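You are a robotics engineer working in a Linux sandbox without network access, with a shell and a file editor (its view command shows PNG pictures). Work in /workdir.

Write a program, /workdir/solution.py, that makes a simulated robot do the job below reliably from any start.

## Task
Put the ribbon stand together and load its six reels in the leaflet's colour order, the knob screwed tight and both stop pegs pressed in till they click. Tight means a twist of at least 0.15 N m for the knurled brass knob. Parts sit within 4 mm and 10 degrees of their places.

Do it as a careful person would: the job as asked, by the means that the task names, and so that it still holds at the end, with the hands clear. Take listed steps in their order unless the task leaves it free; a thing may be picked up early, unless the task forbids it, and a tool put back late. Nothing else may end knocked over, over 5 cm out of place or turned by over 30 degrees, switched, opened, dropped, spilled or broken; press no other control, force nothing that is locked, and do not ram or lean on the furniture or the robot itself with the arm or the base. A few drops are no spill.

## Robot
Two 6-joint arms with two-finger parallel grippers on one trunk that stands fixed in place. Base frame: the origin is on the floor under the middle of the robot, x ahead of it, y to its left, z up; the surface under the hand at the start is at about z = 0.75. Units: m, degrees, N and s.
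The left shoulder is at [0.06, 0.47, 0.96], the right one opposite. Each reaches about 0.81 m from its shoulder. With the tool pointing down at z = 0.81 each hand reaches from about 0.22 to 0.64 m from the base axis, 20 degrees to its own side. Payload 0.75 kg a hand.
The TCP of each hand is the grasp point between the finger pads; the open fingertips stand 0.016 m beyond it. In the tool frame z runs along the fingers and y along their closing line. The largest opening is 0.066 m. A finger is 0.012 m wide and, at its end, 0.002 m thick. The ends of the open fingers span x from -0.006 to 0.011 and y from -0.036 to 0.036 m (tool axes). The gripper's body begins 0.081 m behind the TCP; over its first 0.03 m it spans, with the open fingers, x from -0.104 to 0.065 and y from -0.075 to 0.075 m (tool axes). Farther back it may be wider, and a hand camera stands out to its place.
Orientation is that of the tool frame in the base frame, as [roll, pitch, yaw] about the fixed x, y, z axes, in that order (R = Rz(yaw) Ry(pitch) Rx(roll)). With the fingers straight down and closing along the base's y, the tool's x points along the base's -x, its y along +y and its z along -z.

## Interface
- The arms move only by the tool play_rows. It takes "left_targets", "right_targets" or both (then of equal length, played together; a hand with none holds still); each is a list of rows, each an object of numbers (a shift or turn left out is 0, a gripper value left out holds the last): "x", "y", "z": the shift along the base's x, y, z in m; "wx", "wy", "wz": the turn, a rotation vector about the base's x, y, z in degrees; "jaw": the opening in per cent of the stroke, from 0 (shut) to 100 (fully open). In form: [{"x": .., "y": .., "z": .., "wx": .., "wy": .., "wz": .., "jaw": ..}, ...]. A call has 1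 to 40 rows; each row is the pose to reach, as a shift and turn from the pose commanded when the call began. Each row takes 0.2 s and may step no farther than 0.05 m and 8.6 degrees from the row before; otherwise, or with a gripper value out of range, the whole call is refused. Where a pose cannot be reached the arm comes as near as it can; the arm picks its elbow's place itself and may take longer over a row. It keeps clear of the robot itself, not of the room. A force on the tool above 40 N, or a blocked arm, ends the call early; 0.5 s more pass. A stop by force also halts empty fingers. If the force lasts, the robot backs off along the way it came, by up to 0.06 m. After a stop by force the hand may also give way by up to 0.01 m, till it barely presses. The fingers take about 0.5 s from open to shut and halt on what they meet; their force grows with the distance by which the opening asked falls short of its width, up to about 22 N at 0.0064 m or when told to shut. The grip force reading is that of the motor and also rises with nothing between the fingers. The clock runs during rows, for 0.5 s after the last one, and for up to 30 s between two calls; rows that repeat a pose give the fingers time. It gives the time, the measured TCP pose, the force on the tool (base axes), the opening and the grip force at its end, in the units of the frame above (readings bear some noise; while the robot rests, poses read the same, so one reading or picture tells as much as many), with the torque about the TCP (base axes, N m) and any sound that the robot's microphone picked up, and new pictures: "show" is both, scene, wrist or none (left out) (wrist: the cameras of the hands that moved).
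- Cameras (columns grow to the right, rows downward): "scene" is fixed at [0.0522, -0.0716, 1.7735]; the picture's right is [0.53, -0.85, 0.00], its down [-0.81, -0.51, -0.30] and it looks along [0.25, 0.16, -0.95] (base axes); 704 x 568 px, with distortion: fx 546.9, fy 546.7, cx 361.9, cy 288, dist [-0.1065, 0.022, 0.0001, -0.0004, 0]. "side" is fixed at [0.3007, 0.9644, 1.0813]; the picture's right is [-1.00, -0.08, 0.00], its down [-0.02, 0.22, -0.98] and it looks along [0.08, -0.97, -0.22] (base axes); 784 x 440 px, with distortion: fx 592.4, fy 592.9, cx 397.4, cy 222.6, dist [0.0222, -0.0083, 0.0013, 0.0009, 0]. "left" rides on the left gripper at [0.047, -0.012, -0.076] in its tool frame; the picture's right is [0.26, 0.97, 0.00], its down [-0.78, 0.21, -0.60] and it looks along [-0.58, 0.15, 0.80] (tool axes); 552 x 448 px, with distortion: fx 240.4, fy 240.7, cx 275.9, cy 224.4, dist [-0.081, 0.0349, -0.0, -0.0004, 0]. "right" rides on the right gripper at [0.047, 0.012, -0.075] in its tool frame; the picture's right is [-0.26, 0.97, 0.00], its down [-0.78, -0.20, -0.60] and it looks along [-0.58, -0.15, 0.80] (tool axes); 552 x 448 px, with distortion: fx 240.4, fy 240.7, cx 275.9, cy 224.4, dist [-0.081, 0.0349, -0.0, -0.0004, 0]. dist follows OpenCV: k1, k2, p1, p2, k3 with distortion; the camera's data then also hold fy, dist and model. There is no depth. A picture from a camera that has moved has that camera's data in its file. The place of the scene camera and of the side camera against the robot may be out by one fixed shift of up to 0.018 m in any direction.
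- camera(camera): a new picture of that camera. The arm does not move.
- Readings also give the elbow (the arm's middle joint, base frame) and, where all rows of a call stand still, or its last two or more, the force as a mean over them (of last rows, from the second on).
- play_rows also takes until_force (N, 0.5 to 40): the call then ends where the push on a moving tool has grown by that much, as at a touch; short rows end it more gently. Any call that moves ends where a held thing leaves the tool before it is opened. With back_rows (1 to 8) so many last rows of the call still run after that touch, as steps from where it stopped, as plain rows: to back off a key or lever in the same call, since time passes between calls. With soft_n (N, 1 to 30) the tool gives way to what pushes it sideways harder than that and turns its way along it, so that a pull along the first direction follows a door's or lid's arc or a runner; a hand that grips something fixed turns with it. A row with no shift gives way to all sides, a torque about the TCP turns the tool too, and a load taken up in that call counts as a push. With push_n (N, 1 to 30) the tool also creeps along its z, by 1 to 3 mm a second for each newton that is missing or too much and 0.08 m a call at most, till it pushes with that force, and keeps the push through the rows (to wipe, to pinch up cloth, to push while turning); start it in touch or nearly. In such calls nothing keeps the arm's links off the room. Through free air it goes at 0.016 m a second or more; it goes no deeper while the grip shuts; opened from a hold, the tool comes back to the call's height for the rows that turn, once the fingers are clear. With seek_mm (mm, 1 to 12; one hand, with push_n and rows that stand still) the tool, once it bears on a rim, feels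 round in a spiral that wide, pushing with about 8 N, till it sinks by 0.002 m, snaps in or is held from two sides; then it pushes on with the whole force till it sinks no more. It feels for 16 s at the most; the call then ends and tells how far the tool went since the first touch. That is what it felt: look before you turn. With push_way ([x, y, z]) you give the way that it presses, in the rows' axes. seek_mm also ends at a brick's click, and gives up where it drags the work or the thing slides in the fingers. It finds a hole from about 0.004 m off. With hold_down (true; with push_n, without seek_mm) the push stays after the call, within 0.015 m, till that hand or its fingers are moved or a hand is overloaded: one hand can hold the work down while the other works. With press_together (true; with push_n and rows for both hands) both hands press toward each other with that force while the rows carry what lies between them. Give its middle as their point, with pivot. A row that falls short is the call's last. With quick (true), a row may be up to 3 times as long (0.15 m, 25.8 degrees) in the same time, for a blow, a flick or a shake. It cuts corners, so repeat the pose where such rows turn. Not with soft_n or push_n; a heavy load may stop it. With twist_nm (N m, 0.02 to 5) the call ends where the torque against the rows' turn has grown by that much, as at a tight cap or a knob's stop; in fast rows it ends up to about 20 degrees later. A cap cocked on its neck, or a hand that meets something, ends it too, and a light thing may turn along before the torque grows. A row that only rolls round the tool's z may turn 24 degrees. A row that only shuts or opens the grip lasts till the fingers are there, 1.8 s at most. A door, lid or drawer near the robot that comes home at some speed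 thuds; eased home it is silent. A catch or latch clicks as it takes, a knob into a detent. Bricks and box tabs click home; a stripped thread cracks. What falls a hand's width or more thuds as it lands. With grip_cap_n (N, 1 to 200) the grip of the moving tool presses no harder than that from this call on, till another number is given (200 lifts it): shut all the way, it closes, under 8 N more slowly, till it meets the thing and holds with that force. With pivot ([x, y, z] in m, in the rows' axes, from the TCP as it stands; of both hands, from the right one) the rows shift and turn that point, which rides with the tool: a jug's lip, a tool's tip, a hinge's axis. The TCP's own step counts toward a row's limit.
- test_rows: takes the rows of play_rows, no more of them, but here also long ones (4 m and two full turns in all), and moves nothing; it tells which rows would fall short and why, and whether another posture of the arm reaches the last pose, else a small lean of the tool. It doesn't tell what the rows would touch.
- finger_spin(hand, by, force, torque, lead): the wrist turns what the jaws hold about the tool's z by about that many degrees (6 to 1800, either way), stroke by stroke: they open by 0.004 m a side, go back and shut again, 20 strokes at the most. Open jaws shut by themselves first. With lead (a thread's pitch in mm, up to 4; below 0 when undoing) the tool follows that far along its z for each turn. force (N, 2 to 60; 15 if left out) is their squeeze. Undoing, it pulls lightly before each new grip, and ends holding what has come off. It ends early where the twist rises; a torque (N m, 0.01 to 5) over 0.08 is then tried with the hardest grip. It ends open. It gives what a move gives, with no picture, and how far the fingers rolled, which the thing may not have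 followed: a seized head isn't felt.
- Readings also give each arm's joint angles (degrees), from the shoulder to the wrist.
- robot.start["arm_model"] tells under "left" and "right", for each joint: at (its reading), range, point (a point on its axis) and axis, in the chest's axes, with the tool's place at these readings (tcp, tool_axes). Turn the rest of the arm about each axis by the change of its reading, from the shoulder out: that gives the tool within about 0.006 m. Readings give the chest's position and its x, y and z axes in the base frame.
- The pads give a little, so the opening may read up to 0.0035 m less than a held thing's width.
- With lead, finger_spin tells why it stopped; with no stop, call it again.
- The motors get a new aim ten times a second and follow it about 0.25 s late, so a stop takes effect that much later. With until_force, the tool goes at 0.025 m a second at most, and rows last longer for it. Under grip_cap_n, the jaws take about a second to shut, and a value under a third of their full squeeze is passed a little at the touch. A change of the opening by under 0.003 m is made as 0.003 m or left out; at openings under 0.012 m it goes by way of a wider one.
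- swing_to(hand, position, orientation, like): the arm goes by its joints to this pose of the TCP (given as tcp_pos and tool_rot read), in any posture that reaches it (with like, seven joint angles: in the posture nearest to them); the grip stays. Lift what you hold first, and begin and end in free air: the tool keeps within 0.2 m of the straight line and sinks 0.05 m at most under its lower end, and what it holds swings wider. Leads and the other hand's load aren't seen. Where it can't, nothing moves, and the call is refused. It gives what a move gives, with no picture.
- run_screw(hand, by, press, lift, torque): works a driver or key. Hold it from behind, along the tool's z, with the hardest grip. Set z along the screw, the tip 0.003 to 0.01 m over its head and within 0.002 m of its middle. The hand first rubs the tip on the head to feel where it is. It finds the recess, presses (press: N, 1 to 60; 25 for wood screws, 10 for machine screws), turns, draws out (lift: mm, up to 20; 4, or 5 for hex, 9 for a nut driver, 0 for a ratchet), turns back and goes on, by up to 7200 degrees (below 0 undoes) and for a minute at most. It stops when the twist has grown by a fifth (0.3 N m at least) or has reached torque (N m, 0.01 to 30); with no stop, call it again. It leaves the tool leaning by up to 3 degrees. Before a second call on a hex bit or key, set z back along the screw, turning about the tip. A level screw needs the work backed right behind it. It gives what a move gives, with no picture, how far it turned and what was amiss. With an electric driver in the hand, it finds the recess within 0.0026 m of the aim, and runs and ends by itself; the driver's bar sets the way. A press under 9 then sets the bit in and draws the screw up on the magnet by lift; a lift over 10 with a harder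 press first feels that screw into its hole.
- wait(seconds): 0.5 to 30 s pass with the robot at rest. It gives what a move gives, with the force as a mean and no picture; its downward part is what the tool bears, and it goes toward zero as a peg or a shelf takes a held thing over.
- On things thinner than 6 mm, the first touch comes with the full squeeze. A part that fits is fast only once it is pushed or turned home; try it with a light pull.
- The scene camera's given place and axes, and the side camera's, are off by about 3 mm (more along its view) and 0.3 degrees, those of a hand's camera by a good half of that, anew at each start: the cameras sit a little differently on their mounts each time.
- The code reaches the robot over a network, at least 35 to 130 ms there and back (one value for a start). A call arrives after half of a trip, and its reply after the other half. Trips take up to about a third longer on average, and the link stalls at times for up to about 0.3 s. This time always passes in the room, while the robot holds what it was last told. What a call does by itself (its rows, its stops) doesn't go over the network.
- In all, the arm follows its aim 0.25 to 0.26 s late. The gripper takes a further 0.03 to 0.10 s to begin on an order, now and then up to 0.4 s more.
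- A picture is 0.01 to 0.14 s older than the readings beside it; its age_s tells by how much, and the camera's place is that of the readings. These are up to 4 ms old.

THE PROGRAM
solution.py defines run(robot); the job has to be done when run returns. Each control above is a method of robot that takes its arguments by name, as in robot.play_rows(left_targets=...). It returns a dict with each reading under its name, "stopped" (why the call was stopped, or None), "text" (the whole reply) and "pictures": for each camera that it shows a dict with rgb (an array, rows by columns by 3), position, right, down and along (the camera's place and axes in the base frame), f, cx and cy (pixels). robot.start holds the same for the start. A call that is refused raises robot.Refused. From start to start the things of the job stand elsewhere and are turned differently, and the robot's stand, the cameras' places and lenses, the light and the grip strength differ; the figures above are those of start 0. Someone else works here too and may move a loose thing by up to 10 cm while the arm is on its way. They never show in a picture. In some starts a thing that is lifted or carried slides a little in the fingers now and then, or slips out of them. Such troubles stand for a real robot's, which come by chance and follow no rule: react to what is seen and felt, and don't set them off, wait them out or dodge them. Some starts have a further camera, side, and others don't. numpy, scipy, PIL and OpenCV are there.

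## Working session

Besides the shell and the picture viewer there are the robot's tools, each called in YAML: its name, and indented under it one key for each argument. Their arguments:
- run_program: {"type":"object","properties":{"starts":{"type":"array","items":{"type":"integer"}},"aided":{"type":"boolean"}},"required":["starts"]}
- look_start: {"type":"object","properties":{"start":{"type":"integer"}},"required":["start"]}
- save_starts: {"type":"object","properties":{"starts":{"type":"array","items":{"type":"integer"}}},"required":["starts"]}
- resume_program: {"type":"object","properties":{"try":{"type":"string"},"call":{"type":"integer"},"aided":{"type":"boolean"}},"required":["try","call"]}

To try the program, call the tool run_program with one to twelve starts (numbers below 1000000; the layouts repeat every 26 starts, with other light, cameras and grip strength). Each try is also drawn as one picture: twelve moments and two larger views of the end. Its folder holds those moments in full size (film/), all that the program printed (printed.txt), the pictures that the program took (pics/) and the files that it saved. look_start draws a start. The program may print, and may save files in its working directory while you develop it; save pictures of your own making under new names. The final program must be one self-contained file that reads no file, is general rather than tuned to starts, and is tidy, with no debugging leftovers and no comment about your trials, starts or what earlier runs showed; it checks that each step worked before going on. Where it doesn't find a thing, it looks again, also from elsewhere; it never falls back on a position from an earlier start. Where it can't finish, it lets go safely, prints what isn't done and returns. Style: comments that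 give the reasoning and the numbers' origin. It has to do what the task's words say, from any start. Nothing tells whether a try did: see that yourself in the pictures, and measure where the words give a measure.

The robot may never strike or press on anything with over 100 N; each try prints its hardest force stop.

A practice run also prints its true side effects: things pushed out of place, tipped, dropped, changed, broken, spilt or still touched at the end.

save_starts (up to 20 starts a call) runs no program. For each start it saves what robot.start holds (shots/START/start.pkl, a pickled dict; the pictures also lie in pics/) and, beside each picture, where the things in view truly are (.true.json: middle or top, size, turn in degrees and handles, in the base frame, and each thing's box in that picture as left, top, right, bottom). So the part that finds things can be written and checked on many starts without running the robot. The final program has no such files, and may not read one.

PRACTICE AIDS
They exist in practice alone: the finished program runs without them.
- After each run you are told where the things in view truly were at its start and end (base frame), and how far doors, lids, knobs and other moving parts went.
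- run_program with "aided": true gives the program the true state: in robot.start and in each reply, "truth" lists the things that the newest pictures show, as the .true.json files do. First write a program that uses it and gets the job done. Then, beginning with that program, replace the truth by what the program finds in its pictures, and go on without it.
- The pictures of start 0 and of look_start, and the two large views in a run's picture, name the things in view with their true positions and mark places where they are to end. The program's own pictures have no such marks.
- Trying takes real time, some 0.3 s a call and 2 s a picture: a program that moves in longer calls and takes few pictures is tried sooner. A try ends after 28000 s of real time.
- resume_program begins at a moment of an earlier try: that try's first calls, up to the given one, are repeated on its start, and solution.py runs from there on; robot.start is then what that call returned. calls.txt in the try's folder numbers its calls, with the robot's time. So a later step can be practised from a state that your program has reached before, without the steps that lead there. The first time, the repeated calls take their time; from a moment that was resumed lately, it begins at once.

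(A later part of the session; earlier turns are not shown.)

run_program:
  starts: [312,313,314,315,316,317,318,319,320,321,322,323]

```text
start 312: the program ran to its end; ended at 1192 s after 814 calls; force stops 0; side effects: none; picture: runs/065_start312/film.png
truly, at the start (base frame, m): ribbon stand base middle [0.495, 0.116, 0.82], turned 77.0 degrees; cross bar middle [0.269, 0.06, 0.758], turned -83.0 degrees; purple ribbon reel middle [0.266, 0.238, 0.762], turned 24.0 degrees; blue ribbon reel middle [0.328, 0.352, 0.762], turned -144.0 degrees; green ribbon reel middle [0.439, -0.048, 0.762], turned 98.0 degrees; yellow ribbon reel middle [0.426, 0.286, 0.762], turned 48.0 degrees; pink ribbon reel middle [0.285, -0.155, 0.762], turned -135.0 degrees; red ribbon reel middle [0.614, -0.179, 0.762], turned -173.0 degrees; knurled brass knob middle [0.338, -0.075, 0.758], turned 79.0 degrees; stop peg middle [0.378, 0.145, 0.756], turned -35.0 degrees; stop peg middle [0.427, -0.214, 0.756], turned 11.0 degrees; peg block middle [0.35, 0.025, 0.758], turned -90.0 degrees; spacer strip middle [0.37, -0.35, 0.754], turned -88.0 degrees; spacer strip middle [0.37, -0.403, 0.754], turned -91.0 degrees; purple album page middle [0.545, -0.34, 0.77], turned -89.0 degrees; ribbon stand leaflet middle [0.707, 0.097, 0.883], turned -91.0 degrees
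truly, at the end (base frame, m): ribbon stand base middle [0.469, 0.131, 0.82], turned 83.0 degrees; cross bar middle [0.469, 0.131, 0.873], turned -97.0 degrees; purple ribbon reel middle [0.459, 0.051, 0.871], turned 173.0 degrees; blue ribbon reel middle [0.462, 0.078, 0.871], turned -7.0 degrees; green ribbon reel middle [0.465, 0.104, 0.871], turned -7.0 degrees; yellow ribbon reel middle [0.473, 0.159, 0.872], turned 173.0 degrees; pink ribbon reel middle [0.476, 0.185, 0.872], turned -7.0 degrees; red ribbon reel middle [0.479, 0.21, 0.872], turned 173.0 degrees; knurled brass knob middle [0.469, 0.131, 0.889], turned -180.0 degrees; stop peg middle [0.482, 0.234, 0.881], turned 94.0 degrees; stop peg middle [0.456, 0.028, 0.881], turned -102.0 degrees; teal t-shirt middle [0.412, 0.552, 0.772], its own corners (two of the hem, then the upper outer ends) [[0.361, 0.545, 0.755], [0.38, 0.554, 0.752], [0.45, 0.495, 0.751], [0.328, 0.63, 0.751]], the middle of its top edge [0.46, 0.597, 0.752], 23% lying open; album back board middle [0.37, -0.65, 0.788], turned -90.0 degrees; spacer strip middle [0.37, -0.509, 0.754], turned -92.0 degrees; spacer strip middle [0.37, -0.456, 0.754], turned -89.0 degrees; spacer strip middle [0.37, -0.403, 0.754], turned -91.0 degrees
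Done: the stand is together, loaded and pegged.

start 313: the program ran to its end; ended at 1456 s after 948 calls; force stops 0; side effects: none; picture: runs/065_start313/film.png
truly, at the start (base frame, m): ribbon stand base middle [0.582, -0.017, 0.82], turned -179.0 degrees; cross bar middle [0.365, 0.001, 0.758], turned -96.0 degrees; purple ribbon reel middle [0.516, 0.188, 0.762], turned -119.0 degrees; blue ribbon reel middle [0.457, 0.092, 0.762], turned 121.0 degrees; green ribbon reel middle [0.436, -0.115, 0.762], turned 6.0 degrees; yellow ribbon reel middle [0.661, 0.303, 0.762], turned 151.0 degrees; pink ribbon reel middle [0.496, -0.229, 0.762], turned -49.0 degrees; red ribbon reel middle [0.643, -0.157, 0.762], turned 50.0 degrees; knurled brass knob middle [0.53, -0.11, 0.758], turned -127.0 degrees; stop peg middle [0.559, -0.178, 0.756], turned -102.0 degrees; stop peg middle [0.552, 0.086, 0.756], turned -34.0 degrees; peg block middle [0.45, -0.025, 0.758], turned -90.0 degrees; spacer strip middle [0.47, -0.4, 0.754], turned -88.0 degrees
truly, at the end (base frame, m): ribbon stand base middle [0.376, -0.155, 0.82], turned -89.0 degrees; cross bar middle [0.376, -0.154, 0.873], turned -90.0 degrees; purple ribbon reel middle [0.375, -0.073, 0.872], turned 0.0 degrees; blue ribbon reel middle [0.375, -0.1, 0.872], turned -180.0 degrees; green ribbon reel middle [0.375, -0.126, 0.872], turned 0.0 degrees; yellow ribbon reel middle [0.376, -0.181, 0.871], turned 0.0 degrees; pink ribbon reel middle [0.376, -0.207, 0.871], turned -180.0 degrees; red ribbon reel middle [0.376, -0.235, 0.871], turned 154.0 degrees; knurled brass knob middle [0.376, -0.155, 0.889], turned -137.0 degrees; stop peg middle [0.375, -0.05, 0.881], turned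 87.0 degrees; stop peg middle [0.376, -0.258, 0.881], turned -77.0 degrees; spacer strip middle [0.47, -0.559, 0.754], turned -92.0 degrees; spacer strip middle [0.47, -0.506, 0.754], turned -89.0 degrees; teal t-shirt middle [0.513, 0.502, 0.772], its own corners (two of the hem, then the upper outer ends) [[0.461, 0.495, 0.755], [0.48, 0.503, 0.752], [0.55, 0.445, 0.751], [0.428, 0.58, 0.751]], the middle of its top edge [0.56, 0.546, 0.752], 23% lying open; album back board middle [0.47, -0.7, 0.788], turned -90.0 degrees; spacer strip middle [0.47, -0.453, 0.754], turned -91.0 degrees
Done: the stand is together, loaded and pegged.

start 314: the program ran to its end; ended at 1128 s after 739 calls; force stops 0; side effects: none; picture: runs/065_start314/film.png
truly, at the start (base frame, m): ribbon stand base middle [0.568, 0.032, 0.82], turned -88.0 degrees; cross bar middle [0.304, 0.112, 0.758], turned -87.0 degrees; purple ribbon reel middle [0.503, 0.357, 0.762], turned 73.0 degrees; blue ribbon reel middle [0.325, 0.33, 0.762], turned -27.0 degrees; green ribbon reel middle [0.44, -0.166, 0.762], turned -18.0 degrees; yellow ribbon reel middle [0.452, 0.269, 0.762], turned -94.0 degrees; pink ribbon reel middle [0.581, -0.151, 0.762], turned 135.0 degrees; red ribbon reel middle [0.336, -0.205, 0.762], turned -38.0 degrees; knurled brass knob middle [0.53, 0.193, 0.758], turned -54.0 degrees; stop peg middle [0.472, 0.056, 0.756], turned -127.0 degrees; stop peg middle [0.616, -0.241, 0.756], turned 157.0 degrees; peg block middle [0.4, -0.025, 0.758], turned -90.0 degrees; spacer strip middle [0.42, -0.4, 0.754], turned -88.0 degrees; spacer strip middle [0.42, -0.453, 0.754], turned -91.0 degrees; purple album page middle [0.595, -0.39, 0.77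], turned -89.0 degrees; spacer strip middle [0.42, -0.506, 0.754], turned -89.0 degrees
truly, at the end (base frame, m): ribbon stand base middle [0.413, 0.155, 0.82], turned -84.0 degrees; cross bar middle [0.412, 0.155, 0.873], turned -84.0 degrees; purple ribbon reel middle [0.405, 0.236, 0.872], turned -174.0 degrees; blue ribbon reel middle [0.407, 0.209, 0.872], turned 6.0 degrees; green ribbon reel middle [0.41, 0.183, 0.872], turned -174.0 degrees; yellow ribbon reel middle [0.415, 0.127, 0.872], turned -174.0 degrees; pink ribbon reel middle [0.418, 0.101, 0.871], turned 6.0 degrees; red ribbon reel middle [0.42, 0.076, 0.871], turned -178.0 degrees; knurled brass knob middle [0.413, 0.155, 0.889], turned -76.0 degrees; stop peg middle [0.402, 0.259, 0.881], turned 107.0 degrees; stop peg middle [0.422, 0.052, 0.881], turned -79.0 degrees; spacer strip middle [0.42, -0.559, 0.754], turned -92.0 degrees; spacer strip middle [0.42, -0.506, 0.754], turned -89.0 degrees; teal t-shirt middle [0.463, 0.502, 0.772], its own corners (two of the hem, then the upper outer ends) [[0.411, 0.495, 0.755], [0.43, 0.503, 0.752], [0.5, 0.445, 0.751], [0.378, 0.58, 0.751]], the middle of its top edge [0.51, 0.546, 0.752], 23% lying open; album back board middle [0.42, -0.7, 0.788], turned -90.0 degrees; spacer strip middle [0.42, -0.453, 0.754], turned -91.0 degrees
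Done: the stand is together, loaded and pegged.

start 315: the program ran to its end; ended at 1228 s after 816 calls; force stops 0; side effects: none; picture: runs/065_start315/film.png
truly, at the start (base frame, m): ribbon stand base middle [0.449, 0.101, 0.82], turned 97.0 degrees; cross bar middle [0.222, -0.07, 0.758], turned -103.0 degrees; purple ribbon reel middle [0.244, 0.238, 0.762], turned -12.0 degrees; blue ribbon reel middle [0.376, 0.259, 0.762], turned -1.0 degrees; green ribbon reel middle [0.275, -0.231, 0.762], turned 15.0 degrees; yellow ribbon reel middle [0.468, 0.322, 0.762], turned 97.0 degrees; pink ribbon reel middle [0.447, -0.064, 0.762], turned -102.0 degrees; red ribbon reel middle [0.397, -0.265, 0.762], turned 74.0 degrees; knurled brass knob middle [0.353, -0.15, 0.758], turned 150.0 degrees; stop peg middle [0.318, 0.216, 0.756], turned 124.0 degrees; stop peg middle [0.293, 0.121, 0.756], turned 0.0 degrees; peg block middle [0.3, -0.025, 0.758], turned -90.0 degrees; ribbon stand leaflet middle [0.643, 0.082, 0.883], turned -87.0 degrees; spacer strip middle [0.32, -0.4, 0.754], turned -88.0 degrees; teal t-shirt middle [0.363, 0.502, 0.772], its own corners (two of the hem, then the upper outer ends) [[0.311, 0.495, 0.755], [0.33, 0.503, 0.752], [0.4, 0.445, 0.751], [0.278, 0.58, 0.751]], the middle of its top edge [0.41, 0.546, 0.752], 23% lying open; purple album page middle [0.495, -0.39, 0.77], turned -89.0 degrees
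truly, at the end (base frame, m): ribbon stand base middle [0.455, 0.099, 0.82], turned 92.0 degrees; cross bar middle [0.454, 0.1, 0.873], turned -88.0 degrees; purple ribbon reel middle [0.456, 0.02, 0.871], turned -178.0 degrees; blue ribbon reel middle [0.456, 0.045, 0.871], turned -178.0 degrees; green ribbon reel middle [0.455, 0.072, 0.871], turned -178.0 degrees; yellow ribbon reel middle [0.453, 0.128, 0.872], turned -30.0 degrees; pink ribbon reel middle [0.453, 0.153, 0.872], turned 2.0 degrees; red ribbon reel middle [0.452, 0.179, 0.872], turned -178.0 degrees; knurled brass knob middle [0.455, 0.099, 0.889], turned 33.0 degrees; stop peg middle [0.451, 0.204, 0.881], turned 84.0 degrees; stop peg middle [0.457, -0.004, 0.881], turned -79.0 degrees; teal t-shirt middle [0.363, 0.502, 0.772], its own corners (two of the hem, then the upper outer ends) [[0.311, 0.495, 0.755], [0.33, 0.503, 0.752], [0.4, 0.445, 0.751], [0.278, 0.58, 0.751]], the middle of its top edge [0.41, 0.546, 0.752], 23% lying open; spacer strip middle [0.32, -0.559, 0.754], turned -92.0 degrees; spacer strip middle [0.32, -0.506, 0.754], turned -89.0 degrees; album back board middle [0.32, -0.7, 0.788], turned -90.0 degrees; white album page middle [0.495, -0.545, 0.77], turned -92.0 degrees
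blue reel: the blue reel is not where it was
Done: the stand is together, loaded and pegged.

start 316: the program ran to its end; ended at 1156 s after 763 calls; force stops 0; side effects: none; picture: runs/065_start316/film.png
truly, at the start (base frame, m): ribbon stand base middle [0.445, 0.006, 0.82], turned -86.0 degrees; cross bar middle [0.255, 0.045, 0.758], turned -80.0 degrees; purple ribbon reel middle [0.554, -0.078, 0.762], turned -180.0 degrees; blue ribbon reel middle [0.555, 0.264, 0.762], turned 73.0 degrees; green ribbon reel middle [0.497, -0.199, 0.762], turned 174.0 degrees; yellow ribbon reel middle [0.48, 0.162, 0.762], turned 166.0 degrees; pink ribbon reel middle [0.298, -0.243, 0.762], turned 113.0 degrees; red ribbon reel middle [0.391, -0.265, 0.762], turned -158.0 degrees; knurled brass knob middle [0.557, 0.18, 0.758], turned -144.0 degrees; stop peg middle [0.534, 0.074, 0.756], turned 49.0 degrees; stop peg middle [0.578, -0.181, 0.756], turned -97.0 degrees; peg block middle [0.35, -0.075, 0.758], turned -90.0 degrees; spacer strip middle [0.37, -0.45, 0.754], turned -88.0 degrees; teal t-shirt middle [0.412, 0.452, 0.772], its own corners (two of the hem, then the upper outer ends) [[0.361, 0.445, 0.755], [0.38, 0.453, 0.752], [0.45, 0.395, 0.751], [0.328, 0.53, 0.751]], the middle of its top edge [0.46, 0.496, 0.752], 23% lying open; ribbon stand leaflet middle [0.708, -0.019, 0.883], turned -90.0 degrees; spacer strip middle [0.37, -0.503, 0.754], turned -91.0 degrees
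truly, at the end (base frame, m): ribbon stand base middle [0.358, 0.128, 0.82], turned -85.0 degrees; cross bar middle [0.358, 0.127, 0.873], turned -85.0 degrees; purple ribbon reel middle [0.351, 0.206, 0.872], turned 5.0 degrees; blue ribbon reel middle [0.353, 0.179, 0.872], turned -175.0 degrees; green ribbon reel middle [0.356, 0.155, 0.872], turned 4.0 degrees; yellow ribbon reel middle [0.36, 0.1, 0.871], turned 5.0 degrees; pink ribbon reel middle [0.362, 0.074, 0.871], turned 5.0 degrees; red ribbon reel middle [0.365, 0.047, 0.871], turned -175.0 degrees; knurled brass knob middle [0.358, 0.128, 0.889], turned -51.0 degrees; stop peg middle [0.349, 0.231, 0.881], turned 74.0 degrees; stop peg middle [0.367, 0.024, 0.881], turned -74.0 degrees; spacer strip middle [0.37, -0.556, 0.754], turned -89.0 degrees; spacer strip middle [0.37, -0.609, 0.754], turned -92.0 degrees; spacer strip middle [0.37, -0.503, 0.754], turned -91.0 degrees; teal t-shirt middle [0.412, 0.452, 0.772], its own corners (two of the hem, then the upper outer ends) [[0.361, 0.445, 0.755], [0.38, 0.453, 0.752], [0.45, 0.395, 0.751], [0.328, 0.53, 0.751]], the middle of its top edge [0.46, 0.496, 0.752], 23% lying open; spacer strip middle [0.37, -0.45, 0.754], turned -88.0 degrees
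knob: the left arm was stopped: stopped in row 6 (left hand): the held thing left the tool; the commanded pose is now the measured one
Done: the stand is together, loaded and pegged.

start 317: the program ran to its end; ended at 1013 s after 697 calls; force stops 0; side effects: none; picture: runs/065_start317/film.png
truly, at the start (base frame, m): ribbon stand base middle [0.423, 0.076, 0.82], turned -82.0 degrees; cross bar middle [0.23, 0.006, 0.758], turned 79.0 degrees; purple ribbon reel middle [0.218, 0.31, 0.762], turned 2.0 degrees; blue ribbon reel middle [0.421, 0.296, 0.762], turned 177.0 degrees; green ribbon reel middle [0.259, -0.181, 0.762], turned -71.0 degrees; yellow ribbon reel middle [0.53, 0.335, 0.762], turned -85.0 degrees; pink ribbon reel middle [0.402, -0.125, 0.762], turned -93.0 degrees; red ribbon reel middle [0.492, -0.099, 0.762], turned -2.0 degrees; knurled brass knob middle [0.3, 0.222, 0.758], turned 114.0 degrees; stop peg middle [0.428, 0.384, 0.756], turned -58.0 degrees; stop peg middle [0.3, -0.065, 0.756], turned -143.0 degrees; peg block middle [0.3, 0.025, 0.758], turned -90.0 degrees; ribbon stand leaflet middle [0.652, 0.024, 0.883], turned -91.0 degrees; spacer strip middle [0.32, -0.35, 0.754], turned -88.0 degrees; teal t-shirt middle [0.363, 0.552, 0.772], its own corners (two of the hem, then the upper outer ends) [[0.311, 0.545, 0.755], [0.33, 0.553, 0.752], [0.4, 0.495, 0.751], [0.278, 0.63, 0.751]], the middle of its top edge [0.41, 0.596, 0.752], 23% lying open
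truly, at the end (base frame, m): ribbon stand base middle [0.427, 0.075, 0.82], turned -85.0 degrees; cross bar middle [0.427, 0.075, 0.873], turned 95.0 degrees; purple ribbon reel middle [0.421, 0.156, 0.872], turned 3.0 degrees; blue ribbon reel middle [0.423, 0.129, 0.872], turned 5.0 degrees; green ribbon reel middle [0.425, 0.104, 0.872], turned -175.0 degrees; yellow ribbon reel middle [0.43, 0.047, 0.872], turned 5.0 degrees; pink ribbon reel middle [0.432, 0.022, 0.872], turned -175.0 degrees; red ribbon reel middle [0.434, -0.005, 0.872], turned -175.0 degrees; knurled brass knob middle [0.427, 0.075, 0.889], turned 109.0 degrees; stop peg middle [0.419, 0.179, 0.881], turned 92.0 degrees; stop peg middle [0.436, -0.028, 0.881], turned -78.0 degrees; teal t-shirt middle [0.363, 0.552, 0.772], its own corners (two of the hem, then the upper outer ends) [[0.311, 0.545, 0.755], [0.33, 0.553, 0.752], [0.4, 0.495, 0.751], [0.278, 0.63, 0.751]], the middle of its top edge [0.41, 0.596, 0.752], 23% lying open; album back board middle [0.32, -0.65, 0.788], turned -90.0 degrees; spacer strip middle [0.32, -0.509, 0.754], turned -92.0 degrees; spacer strip middle [0.32, -0.456, 0.754], turned -89.0 degrees; blue album page middle [0.495, -0.65, 0.77], turned -89.0 degrees
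cross bar: the cross bar is not where it was
Done: the stand is together, loaded and pegged.

start 318: the program ran to its end; ended at 1218 s after 812 calls; force stops 0; side effects: none; picture: runs/065_start318/film.png
truly, at the start (base frame, m): ribbon stand base middle [0.596, 0.06, 0.82], turned 106.0 degrees; cross bar middle [0.363, 0.124, 0.758], turned -100.0 degrees; purple ribbon reel middle [0.417, 0.308, 0.762], turned -41.0 degrees; blue ribbon reel middle [0.469, 0.174, 0.762], turned -100.0 degrees; green ribbon reel middle [0.415, -0.179, 0.762], turned -179.0 degrees; yellow ribbon reel middle [0.639, 0.355, 0.762], turned -37.0 degrees; pink ribbon reel middle [0.44, -0.069, 0.762], turned -87.0 degrees; red ribbon reel middle [0.559, -0.18, 0.762], turned -32.0 degrees; knurled brass knob middle [0.376, -0.095, 0.758], turned 159.0 degrees; stop peg middle [0.495, 0.086, 0.756], turned 87.0 degrees; stop peg middle [0.5, -0.089, 0.756], turned -11.0 degrees; peg block middle [0.45, 0.025, 0.758], turned -90.0 degrees; spacer strip middle [0.47, -0.35, 0.754], turned -88.0 degrees; spacer strip middle [0.47, -0.403, 0.754], turned -91.0 degrees; spacer strip middle [0.47, -0.456, 0.754], turned -89.0 degrees
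truly, at the end (base frame, m): ribbon stand base middle [0.373, 0.119, 0.82], turned 90.0 degrees; cross bar middle [0.373, 0.119, 0.873], turned -91.0 degrees; purple ribbon reel middle [0.371, 0.039, 0.872], turned -3.0 degrees; blue ribbon reel middle [0.372, 0.065, 0.872], turned -5.0 degrees; green ribbon reel middle [0.372, 0.091, 0.872], turned 179.0 degrees; yellow ribbon reel middle [0.373, 0.146, 0.872], turned -180.0 degrees; pink ribbon reel middle [0.373, 0.172, 0.872], turned -1.0 degrees; red ribbon reel middle [0.374, 0.199, 0.872], turned 179.0 degrees; knurled brass knob middle [0.373, 0.119, 0.889], turned 70.0 degrees; stop peg middle [0.374, 0.223, 0.881], turned 80.0 degrees; stop peg middle [0.371, 0.015, 0.881], turned -92.0 degrees; teal t-shirt middle [0.513, 0.552, 0.772], its own corners (two of the hem, then the upper outer ends) [[0.461, 0.545, 0.755], [0.48, 0.553, 0.752], [0.55, 0.495, 0.751], [0.428, 0.63, 0.751]], the middle of its top edge [0.56, 0.596, 0.752], 23% lying open; album back board middle [0.47, -0.65, 0.788], turned -90.0 degrees; spacer strip middle [0.47, -0.509, 0.754], turned -92.0 degrees; spacer strip middle [0.47, -0.456, 0.754], turned -89.0 degrees; spacer strip middle [0.47, -0.403, 0.754], turned -91.0 degrees
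Done: the stand is together, loaded and pegged.

start 319: the program ran to its end; ended at 1176 s after 769 calls; force stops 0; side effects: none; picture: runs/065_start319/film.png
truly, at the start (base frame, m): ribbon stand base middle [0.474, 0.039, 0.82], turned -70.0 degrees; cross bar middle [0.299, 0.047, 0.758], turned 95.0 degrees; purple ribbon reel middle [0.416, 0.213, 0.762], turned -171.0 degrees; blue ribbon reel middle [0.497, 0.212, 0.762], turned -17.0 degrees; green ribbon reel middle [0.327, -0.241, 0.762], turned -96.0 degrees; yellow ribbon reel middle [0.281, 0.287, 0.762], turned -21.0 degrees; pink ribbon reel middle [0.504, -0.165, 0.762], turned 94.0 degrees; red ribbon reel middle [0.518, -0.262, 0.762], turned 40.0 degrees; knurled brass knob middle [0.405, -0.197, 0.758], turned 39.0 degrees; stop peg middle [0.261, -0.155, 0.756], turned -142.0 degrees; stop peg middle [0.242, 0.023, 0.756], turned 30.0 degrees; peg block middle [0.35, -0.075, 0.758], turned -90.0 degrees; spacer strip middle [0.37, -0.45, 0.754], turned -88.0 degrees; spacer strip middle [0.37, -0.503, 0.754], turned -91.0 degrees; purple album page middle [0.545, -0.44, 0.77], turned -89.0 degrees; ribbon stand leaflet middle [0.681, -0.079, 0.883], turned -87.0 degrees
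truly, at the end (base frame, m): ribbon stand base middle [0.406, 0.049, 0.82], turned -72.0 degrees; cross bar middle [0.406, 0.049, 0.873], turned 108.0 degrees; purple ribbon reel middle [0.382, 0.125, 0.872], turned 18.0 degrees; blue ribbon reel middle [0.389, 0.101, 0.872], turned -162.0 degrees; green ribbon reel middle [0.397, 0.076, 0.872], turned 17.0 degrees; yellow ribbon reel middle [0.414, 0.022, 0.872], turned 18.0 degrees; pink ribbon reel middle [0.422, -0.003, 0.872], turned 18.0 degrees; red ribbon reel middle [0.43, -0.027, 0.872], turned 18.0 degrees; knurled brass knob middle [0.406, 0.049, 0.889], turned 79.0 degrees; stop peg middle [0.437, -0.05, 0.881], turned -41.0 degrees; stop peg middle [0.374, 0.148, 0.881], turned 105.0 degrees; spacer strip middle [0.37, -0.556, 0.754], turned -89.0 degrees; spacer strip middle [0.37, -0.609, 0.754], turned -92.0 degrees; spacer strip middle [0.37, -0.503, 0.754], turned -91.0 degrees; teal t-shirt middle [0.412, 0.452, 0.772], its own corners (two of the hem, then the upper outer ends) [[0.361, 0.445, 0.755], [0.38, 0.453, 0.752], [0.45, 0.395, 0.751], [0.328, 0.53, 0.751]], the middle of its top edge [0.46, 0.496, 0.752], 23% lying open; spacer strip middle [0.37, -0.45, 0.754], turned -88.0 degrees
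Done: the stand is together, loaded and pegged.

start 320: the program ran to its end; ended at 1126 s after 750 calls; force stops 0; side effects: none; picture: runs/065_start320/film.png
truly, at the start (base frame, m): ribbon stand base middle [0.444, 0.084, 0.82], turned -91.0 degrees; cross bar middle [0.227, 0.115, 0.758], turned 76.0 degrees; purple ribbon reel middle [0.333, 0.281, 0.762], turned -75.0 degrees; blue ribbon reel middle [0.4, 0.386, 0.762], turned 177.0 degrees; green ribbon reel middle [0.445, -0.083, 0.762], turned 47.0 degrees; yellow ribbon reel middle [0.46, 0.262, 0.762], turned 150.0 degrees; pink ribbon reel middle [0.233, -0.082, 0.762], turned 92.0 degrees; red ribbon reel middle [0.332, -0.139, 0.762], turned -53.0 degrees; knurled brass knob middle [0.32, 0.103, 0.758], turned -50.0 degrees; stop peg middle [0.44, -0.153, 0.756], turned 44.0 degrees; stop peg middle [0.353, 0.039, 0.756], turned 163.0 degrees; peg block middle [0.3, 0.025, 0.758], turned -90.0 degrees; ribbon stand leaflet middle [0.638, 0.102, 0.883], turned -89.0 degrees; spacer strip middle [0.32, -0.35, 0.754], turned -88.0 degrees
truly, at the end (base frame, m): ribbon stand base middle [0.447, 0.084, 0.82], turned -97.0 degrees; cross bar middle [0.446, 0.084, 0.873], turned 83.0 degrees; purple ribbon reel middle [0.456, 0.164, 0.871], turned -7.0 degrees; blue ribbon reel middle [0.453, 0.138, 0.871], turned 173.0 degrees; green ribbon reel middle [0.45, 0.111, 0.871], turned 173.0 degrees; yellow ribbon reel middle [0.443, 0.055, 0.872], turned -7.0 degrees; pink ribbon reel middle [0.439, 0.029, 0.872], turned 173.0 degrees; red ribbon reel middle [0.436, 0.004, 0.872], turned 43.0 degrees; knurled brass knob middle [0.447, 0.084, 0.889], turned -62.0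 degrees; stop peg middle [0.433, -0.019, 0.881], turned -106.0 degrees; stop peg middle [0.459, 0.187, 0.881], turned 85.0 degrees; teal t-shirt middle [0.363, 0.552, 0.772], its own corners (two of the hem, then the upper outer ends) [[0.311, 0.545, 0.755], [0.33, 0.553, 0.752], [0.4, 0.495, 0.751], [0.278, 0.63, 0.751]], the middle of its top edge [0.41, 0.596, 0.752], 23% lying open; album back board middle [0.32, -0.65, 0.788], turned -90.0 degrees; spacer strip middle [0.32, -0.509, 0.754], turned -92.0 degrees; blue album page middle [0.495, -0.65, 0.77], turned -89.0 degrees; spacer strip middle [0.32, -0.456, 0.754], turned -89.0 degrees
Done: the stand is together, loaded and pegged.

start 321: the program ran to its end; ended at 1050 s after 732 calls; force stops 0; side effects: none; picture: runs/065_start321/film.png
truly, at the start (base frame, m): ribbon stand base middle [0.461, 0.004, 0.82], turned -85.0 degrees; cross bar middle [0.271, -0.101, 0.758], turned -89.0 degrees; purple ribbon reel middle [0.329, 0.106, 0.762], turned 148.0 degrees; blue ribbon reel middle [0.412, 0.236, 0.762], turned -84.0 degrees; green ribbon reel middle [0.274, -0.282, 0.762], turned -97.0 degrees; yellow ribbon reel middle [0.51, 0.238, 0.762], turned 104.0 degrees; pink ribbon reel middle [0.37, -0.214, 0.762], turned -41.0 degrees; red ribbon reel middle [0.516, -0.189, 0.762], turned 62.0 degrees; knurled brass knob middle [0.556, -0.109, 0.758], turned 171.0 degrees; stop peg middle [0.315, -0.074, 0.756], turned 128.0 degrees; stop peg middle [0.309, -0.03, 0.756], turned 82.0 degrees; spacer strip middle [0.37, -0.45, 0.754], turned -88.0 degrees; purple album page middle [0.545, -0.44, 0.77], turned -89.0 degrees; peg block middle [0.35, -0.075, 0.758],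 turned -90.0 degrees; spacer strip middle [0.37, -0.503, 0.754], turned -91.0 degrees; spacer strip middle [0.37, -0.556, 0.754], turned -89.0 degrees
truly, at the end (base frame, m): ribbon stand base middle [0.443, 0.073, 0.82], turned -93.0 degrees; cross bar middle [0.442, 0.073, 0.873], turned -94.0 degrees; purple ribbon reel middle [0.448, 0.153, 0.872], turned 176.0 degrees; blue ribbon reel middle [0.446, 0.127, 0.872], turned 176.0 degrees; green ribbon reel middle [0.444, 0.1, 0.872], turned 171.0 degrees; yellow ribbon reel middle [0.441, 0.044, 0.872], turned 176.0 degrees; pink ribbon reel middle [0.439, 0.019, 0.872], turned 176.0 degrees; red ribbon reel middle [0.438, -0.007, 0.872], turned -4.0 degrees; knurled brass knob middle [0.443, 0.073, 0.889], turned -176.0 degrees; stop peg middle [0.436, -0.031, 0.881], turned -94.0 degrees; stop peg middle [0.449, 0.177, 0.881], turned 78.0 degrees; spacer strip middle [0.37, -0.556, 0.754], turned -89.0 degrees; spacer strip middle [0.37, -0.609, 0.754], turned -92.0 degrees; spacer strip middle [0.37, -0.503, 0.754], turned -91.0 degrees; teal t-shirt middle [0.412, 0.452, 0.772], its own corners (two of the hem, then the upper outer ends) [[0.361, 0.445, 0.755], [0.38, 0.454, 0.752], [0.45, 0.395, 0.751], [0.328, 0.53, 0.751]], the middle of its top edge [0.46, 0.497, 0.752], 23% lying open; spacer strip middle [0.37, -0.45, 0.754], turned -88.0 degrees
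green reel: the green reel is not where it was
Done: the stand is together, loaded and pegged.

start 322: the program ran to its end; ended at 1081 s after 736 calls; force stops 0; side effects: none; picture: runs/065_start322/film.png
truly, at the start (base frame, m): ribbon stand base middle [0.528, 0.184, 0.82], turned 87.0 degrees; cross bar middle [0.337, 0.23, 0.758], turned 101.0 degrees; purple ribbon reel middle [0.322, -0.028, 0.762], turned 37.0 degrees; blue ribbon reel middle [0.38, 0.398, 0.762], turned 94.0 degrees; green ribbon reel middle [0.425, -0.126, 0.762], turned 7.0 degrees; yellow ribbon reel middle [0.571, 0.37, 0.762], turned 21.0 degrees; pink ribbon reel middle [0.451, -0.027, 0.762], turned -98.0 degrees; red ribbon reel middle [0.581, -0.087, 0.762], turned -28.0 degrees; knurled brass knob middle [0.53, 0.036, 0.758], turned 27.0 degrees; stop peg middle [0.34, -0.109, 0.756], turned 165.0 degrees; stop peg middle [0.609, -0.181, 0.756], turned 7.0 degrees; peg block middle [0.4, 0.075, 0.758], turned -90.0 degrees; spacer strip middle [0.42, -0.3, 0.754], turned -88.0 degrees; spacer strip middle [0.42, -0.353, 0.754], turned -91.0 degrees; spacer strip middle [0.42, -0.406, 0.754], turned -89.0 degrees; purple album page middle [0.595, -0.29, 0.77], turned -89.0 degrees
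truly, at the end (base frame, m): ribbon stand base middle [0.482, 0.17, 0.82], turned 87.0 degrees; cross bar middle [0.482, 0.17, 0.873], turned 86.0 degrees; purple ribbon reel middle [0.477, 0.089, 0.872], turned -4.0 degrees; blue ribbon reel middle [0.478, 0.116, 0.872], turned -129.0 degrees; green ribbon reel middle [0.48, 0.142, 0.872], turned -4.0 degrees; yellow ribbon reel middle [0.483, 0.198, 0.871], turned 176.0 degrees; pink ribbon reel middle [0.485, 0.224, 0.871], turned -4.0 degrees; red ribbon reel middle [0.487, 0.25, 0.871], turned 176.0 degrees; knurled brass knob middle [0.482, 0.17, 0.889], turned 41.0 degrees; stop peg middle [0.475, 0.066, 0.881], turned -85.0 degrees; stop peg middle [0.488, 0.274, 0.881], turned 81.0 degrees; teal t-shirt middle [0.462, 0.602, 0.772], its own corners (two of the hem, then the upper outer ends) [[0.411, 0.595, 0.755], [0.43, 0.604, 0.752], [0.5, 0.545, 0.751], [0.378, 0.68, 0.751]], the middle of its top edge [0.51, 0.647, 0.752], 23% lying open; album back board middle [0.42, -0.6, 0.788], turned -90.0 degrees; spacer strip middle [0.42, -0.459, 0.754], turned -92.0 degrees; spacer strip middle [0.42, -0.406, 0.754], turned -89.0 degrees; blue album page middle [0.595, -0.6, 0.77], turned -88.0 degrees
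Done: the stand is together, loaded and pegged.

start 323: the program ran to its end; ended at 1142 s after 782 calls; force stops 0; side effects: none; picture: runs/065_start323/film.png
truly, at the start (base frame, m): ribbon stand base middle [0.497, -0.004, 0.82], turned 89.0 degrees; cross bar middle [0.255, -0.046, 0.758], turned -98.0 degrees; purple ribbon reel middle [0.457, 0.194, 0.762], turned -140.0 degrees; blue ribbon reel middle [0.259, 0.192, 0.762], turned -96.0 degrees; green ribbon reel middle [0.363, -0.283, 0.762], turned 136.0 degrees; yellow ribbon reel middle [0.339, 0.024, 0.762], turned 115.0 degrees; pink ribbon reel middle [0.494, -0.256, 0.762], turned -27.0 degrees; red ribbon reel middle [0.447, -0.162, 0.762], turned 33.0 degrees; knurled brass knob middle [0.362, 0.166, 0.758], turned 8.0 degrees; stop peg middle [0.345, 0.105, 0.756], turned -173.0 degrees; stop peg middle [0.28, -0.265, 0.756], turned 86.0 degrees; peg block middle [0.35, -0.075, 0.758], turned -90.0 degrees; spacer strip middle [0.37, -0.45, 0.754], turned -88.0 degrees; ribbon stand leaflet middle [0.694, -0.033, 0.883], turned -87.0 degrees; purple album page middle [0.545, -0.44, 0.77], turned -89.0 degrees; spacer strip middle [0.37, -0.503, 0.754], turned -91.0 degrees
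truly, at the end (base frame, m): ribbon stand base middle [0.468, 0.147, 0.82], turned 87.0 degrees; cross bar middle [0.467, 0.147, 0.873], turned -93.0 degrees; purple ribbon reel middle [0.463, 0.067, 0.872], turned -3.0 degrees; blue ribbon reel middle [0.464, 0.093, 0.872], turned -3.0 degrees; green ribbon reel middle [0.466, 0.118, 0.872], turned 177.0 degrees; yellow ribbon reel middle [0.469, 0.174, 0.872], turned -3.0 degrees; pink ribbon reel middle [0.47, 0.201, 0.872], turned -3.0 degrees; red ribbon reel middle [0.472, 0.227, 0.872], turned -3.0 degrees; knurled brass knob middle [0.468, 0.147, 0.889], turned 8.0 degrees; stop peg middle [0.473, 0.25, 0.882], turned 82.0 degrees; stop peg middle [0.462, 0.043, 0.881], turned -97.0 degrees; spacer strip middle [0.37, -0.556, 0.754], turned -89.0 degrees; spacer strip middle [0.37, -0.609, 0.754], turned -92.0 degrees; spacer strip middle [0.37, -0.503, 0.754], turned -91.0 degrees; teal t-shirt middle [0.412, 0.452, 0.772], its own corners (two of the hem, then the upper outer ends) [[0.361, 0.445, 0.755], [0.38, 0.453, 0.752], [0.45, 0.395, 0.751], [0.328, 0.53, 0.751]], the middle of its top edge [0.46, 0.496, 0.752], 23% lying open; spacer strip middle [0.37, -0.45, 0.754], turned -88.0 degrees
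Done: the stand is together, loaded and pegged.
```

```bash
cd /workdir; cmp solution.py /tmp/final_b.py && echo same; wc solution.py; ls runs | tail -15; ls runs/065_start316; cat dev/ends.sh; grep -n "open(\|pickle\|truth\|imwrite\|savez" solution.py
```

```text
same
  2744  17973 143055 solution.py
062_start283
063_start283
064_start283
065_start312
065_start313
065_start314
065_start315
065_start316
065_start317
065_start318
065_start319
065_start320
065_start321
065_start322
065_start323
calls.txt
film
film.png
pics
printed.txt
solution.py
#!/bin/bash
for d in /workdir/runs/$1_start*; do echo -n "$(basename $d) "; grep " END " $d/log.txt | sed -E 's/np.float64//g; s/array//g; s/[()]//g; s/ +/ /g; s/.* END //' | cut -c1-125; done
```

View /workdir/runs/065_start316/film.png

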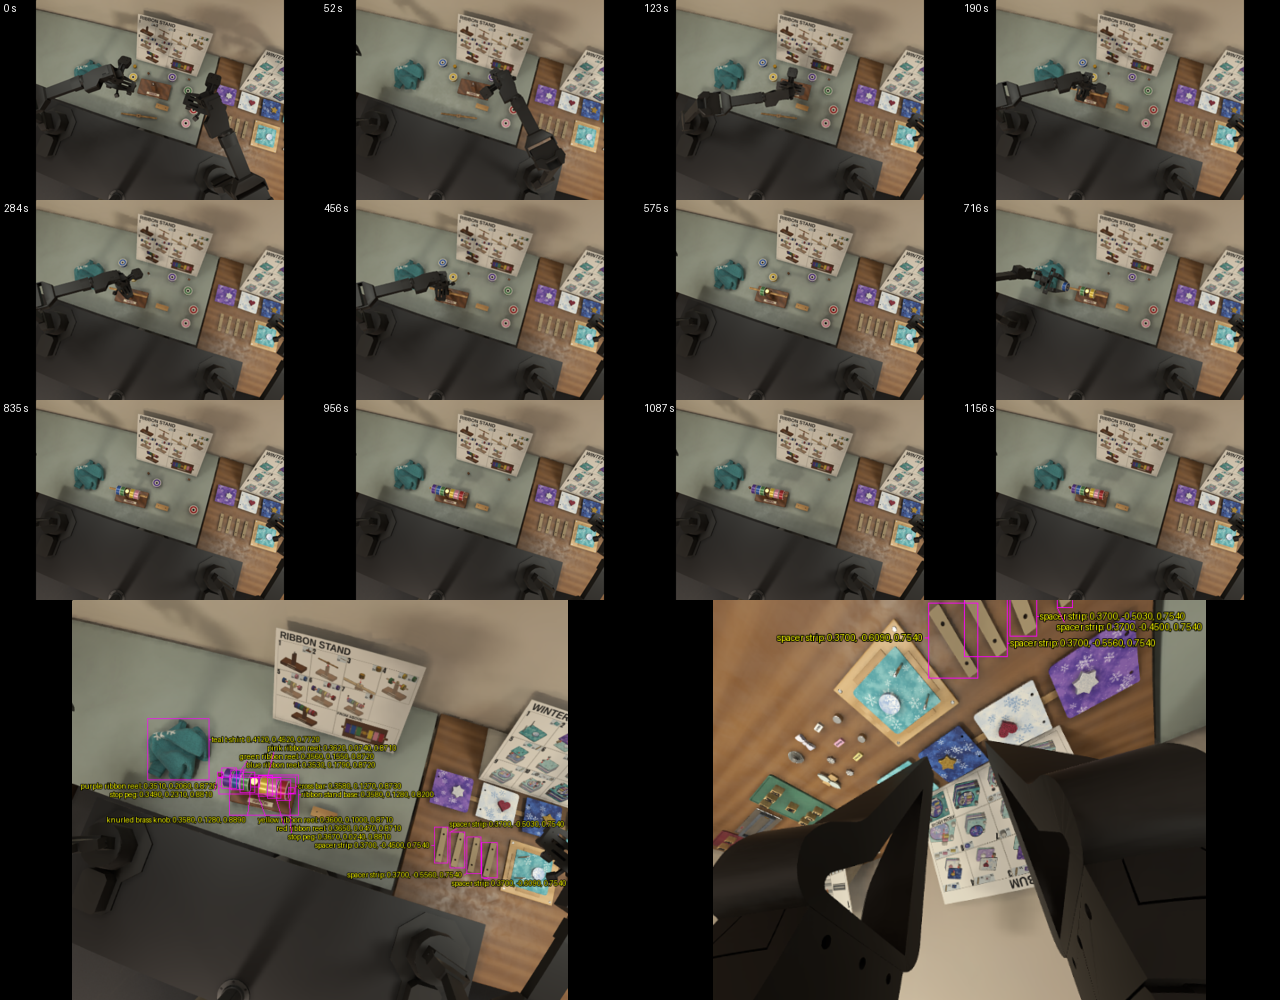

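```bash
cd /workdir; for d in runs/065_start31[2-7]; do echo "== $d"; cat $d/printed.txt | cut -c1-200; done
```

```text
== runs/065_start312
Done: the stand is together, loaded and pegged.
== runs/065_start313
Done: the stand is together, loaded and pegged.
== runs/065_start314
Done: the stand is together, loaded and pegged.
== runs/065_start315
blue reel: the blue reel is not where it was
Done: the stand is together, loaded and pegged.
== runs/065_start316
knob: the left arm was stopped: stopped in row 6 (left hand): the held thing left the tool; the commanded pose is now the measured one
Done: the stand is together, loaded and pegged.
== runs/065_start317
cross bar: the cross bar is not where it was
Done: the stand is together, loaded and pegged.
```

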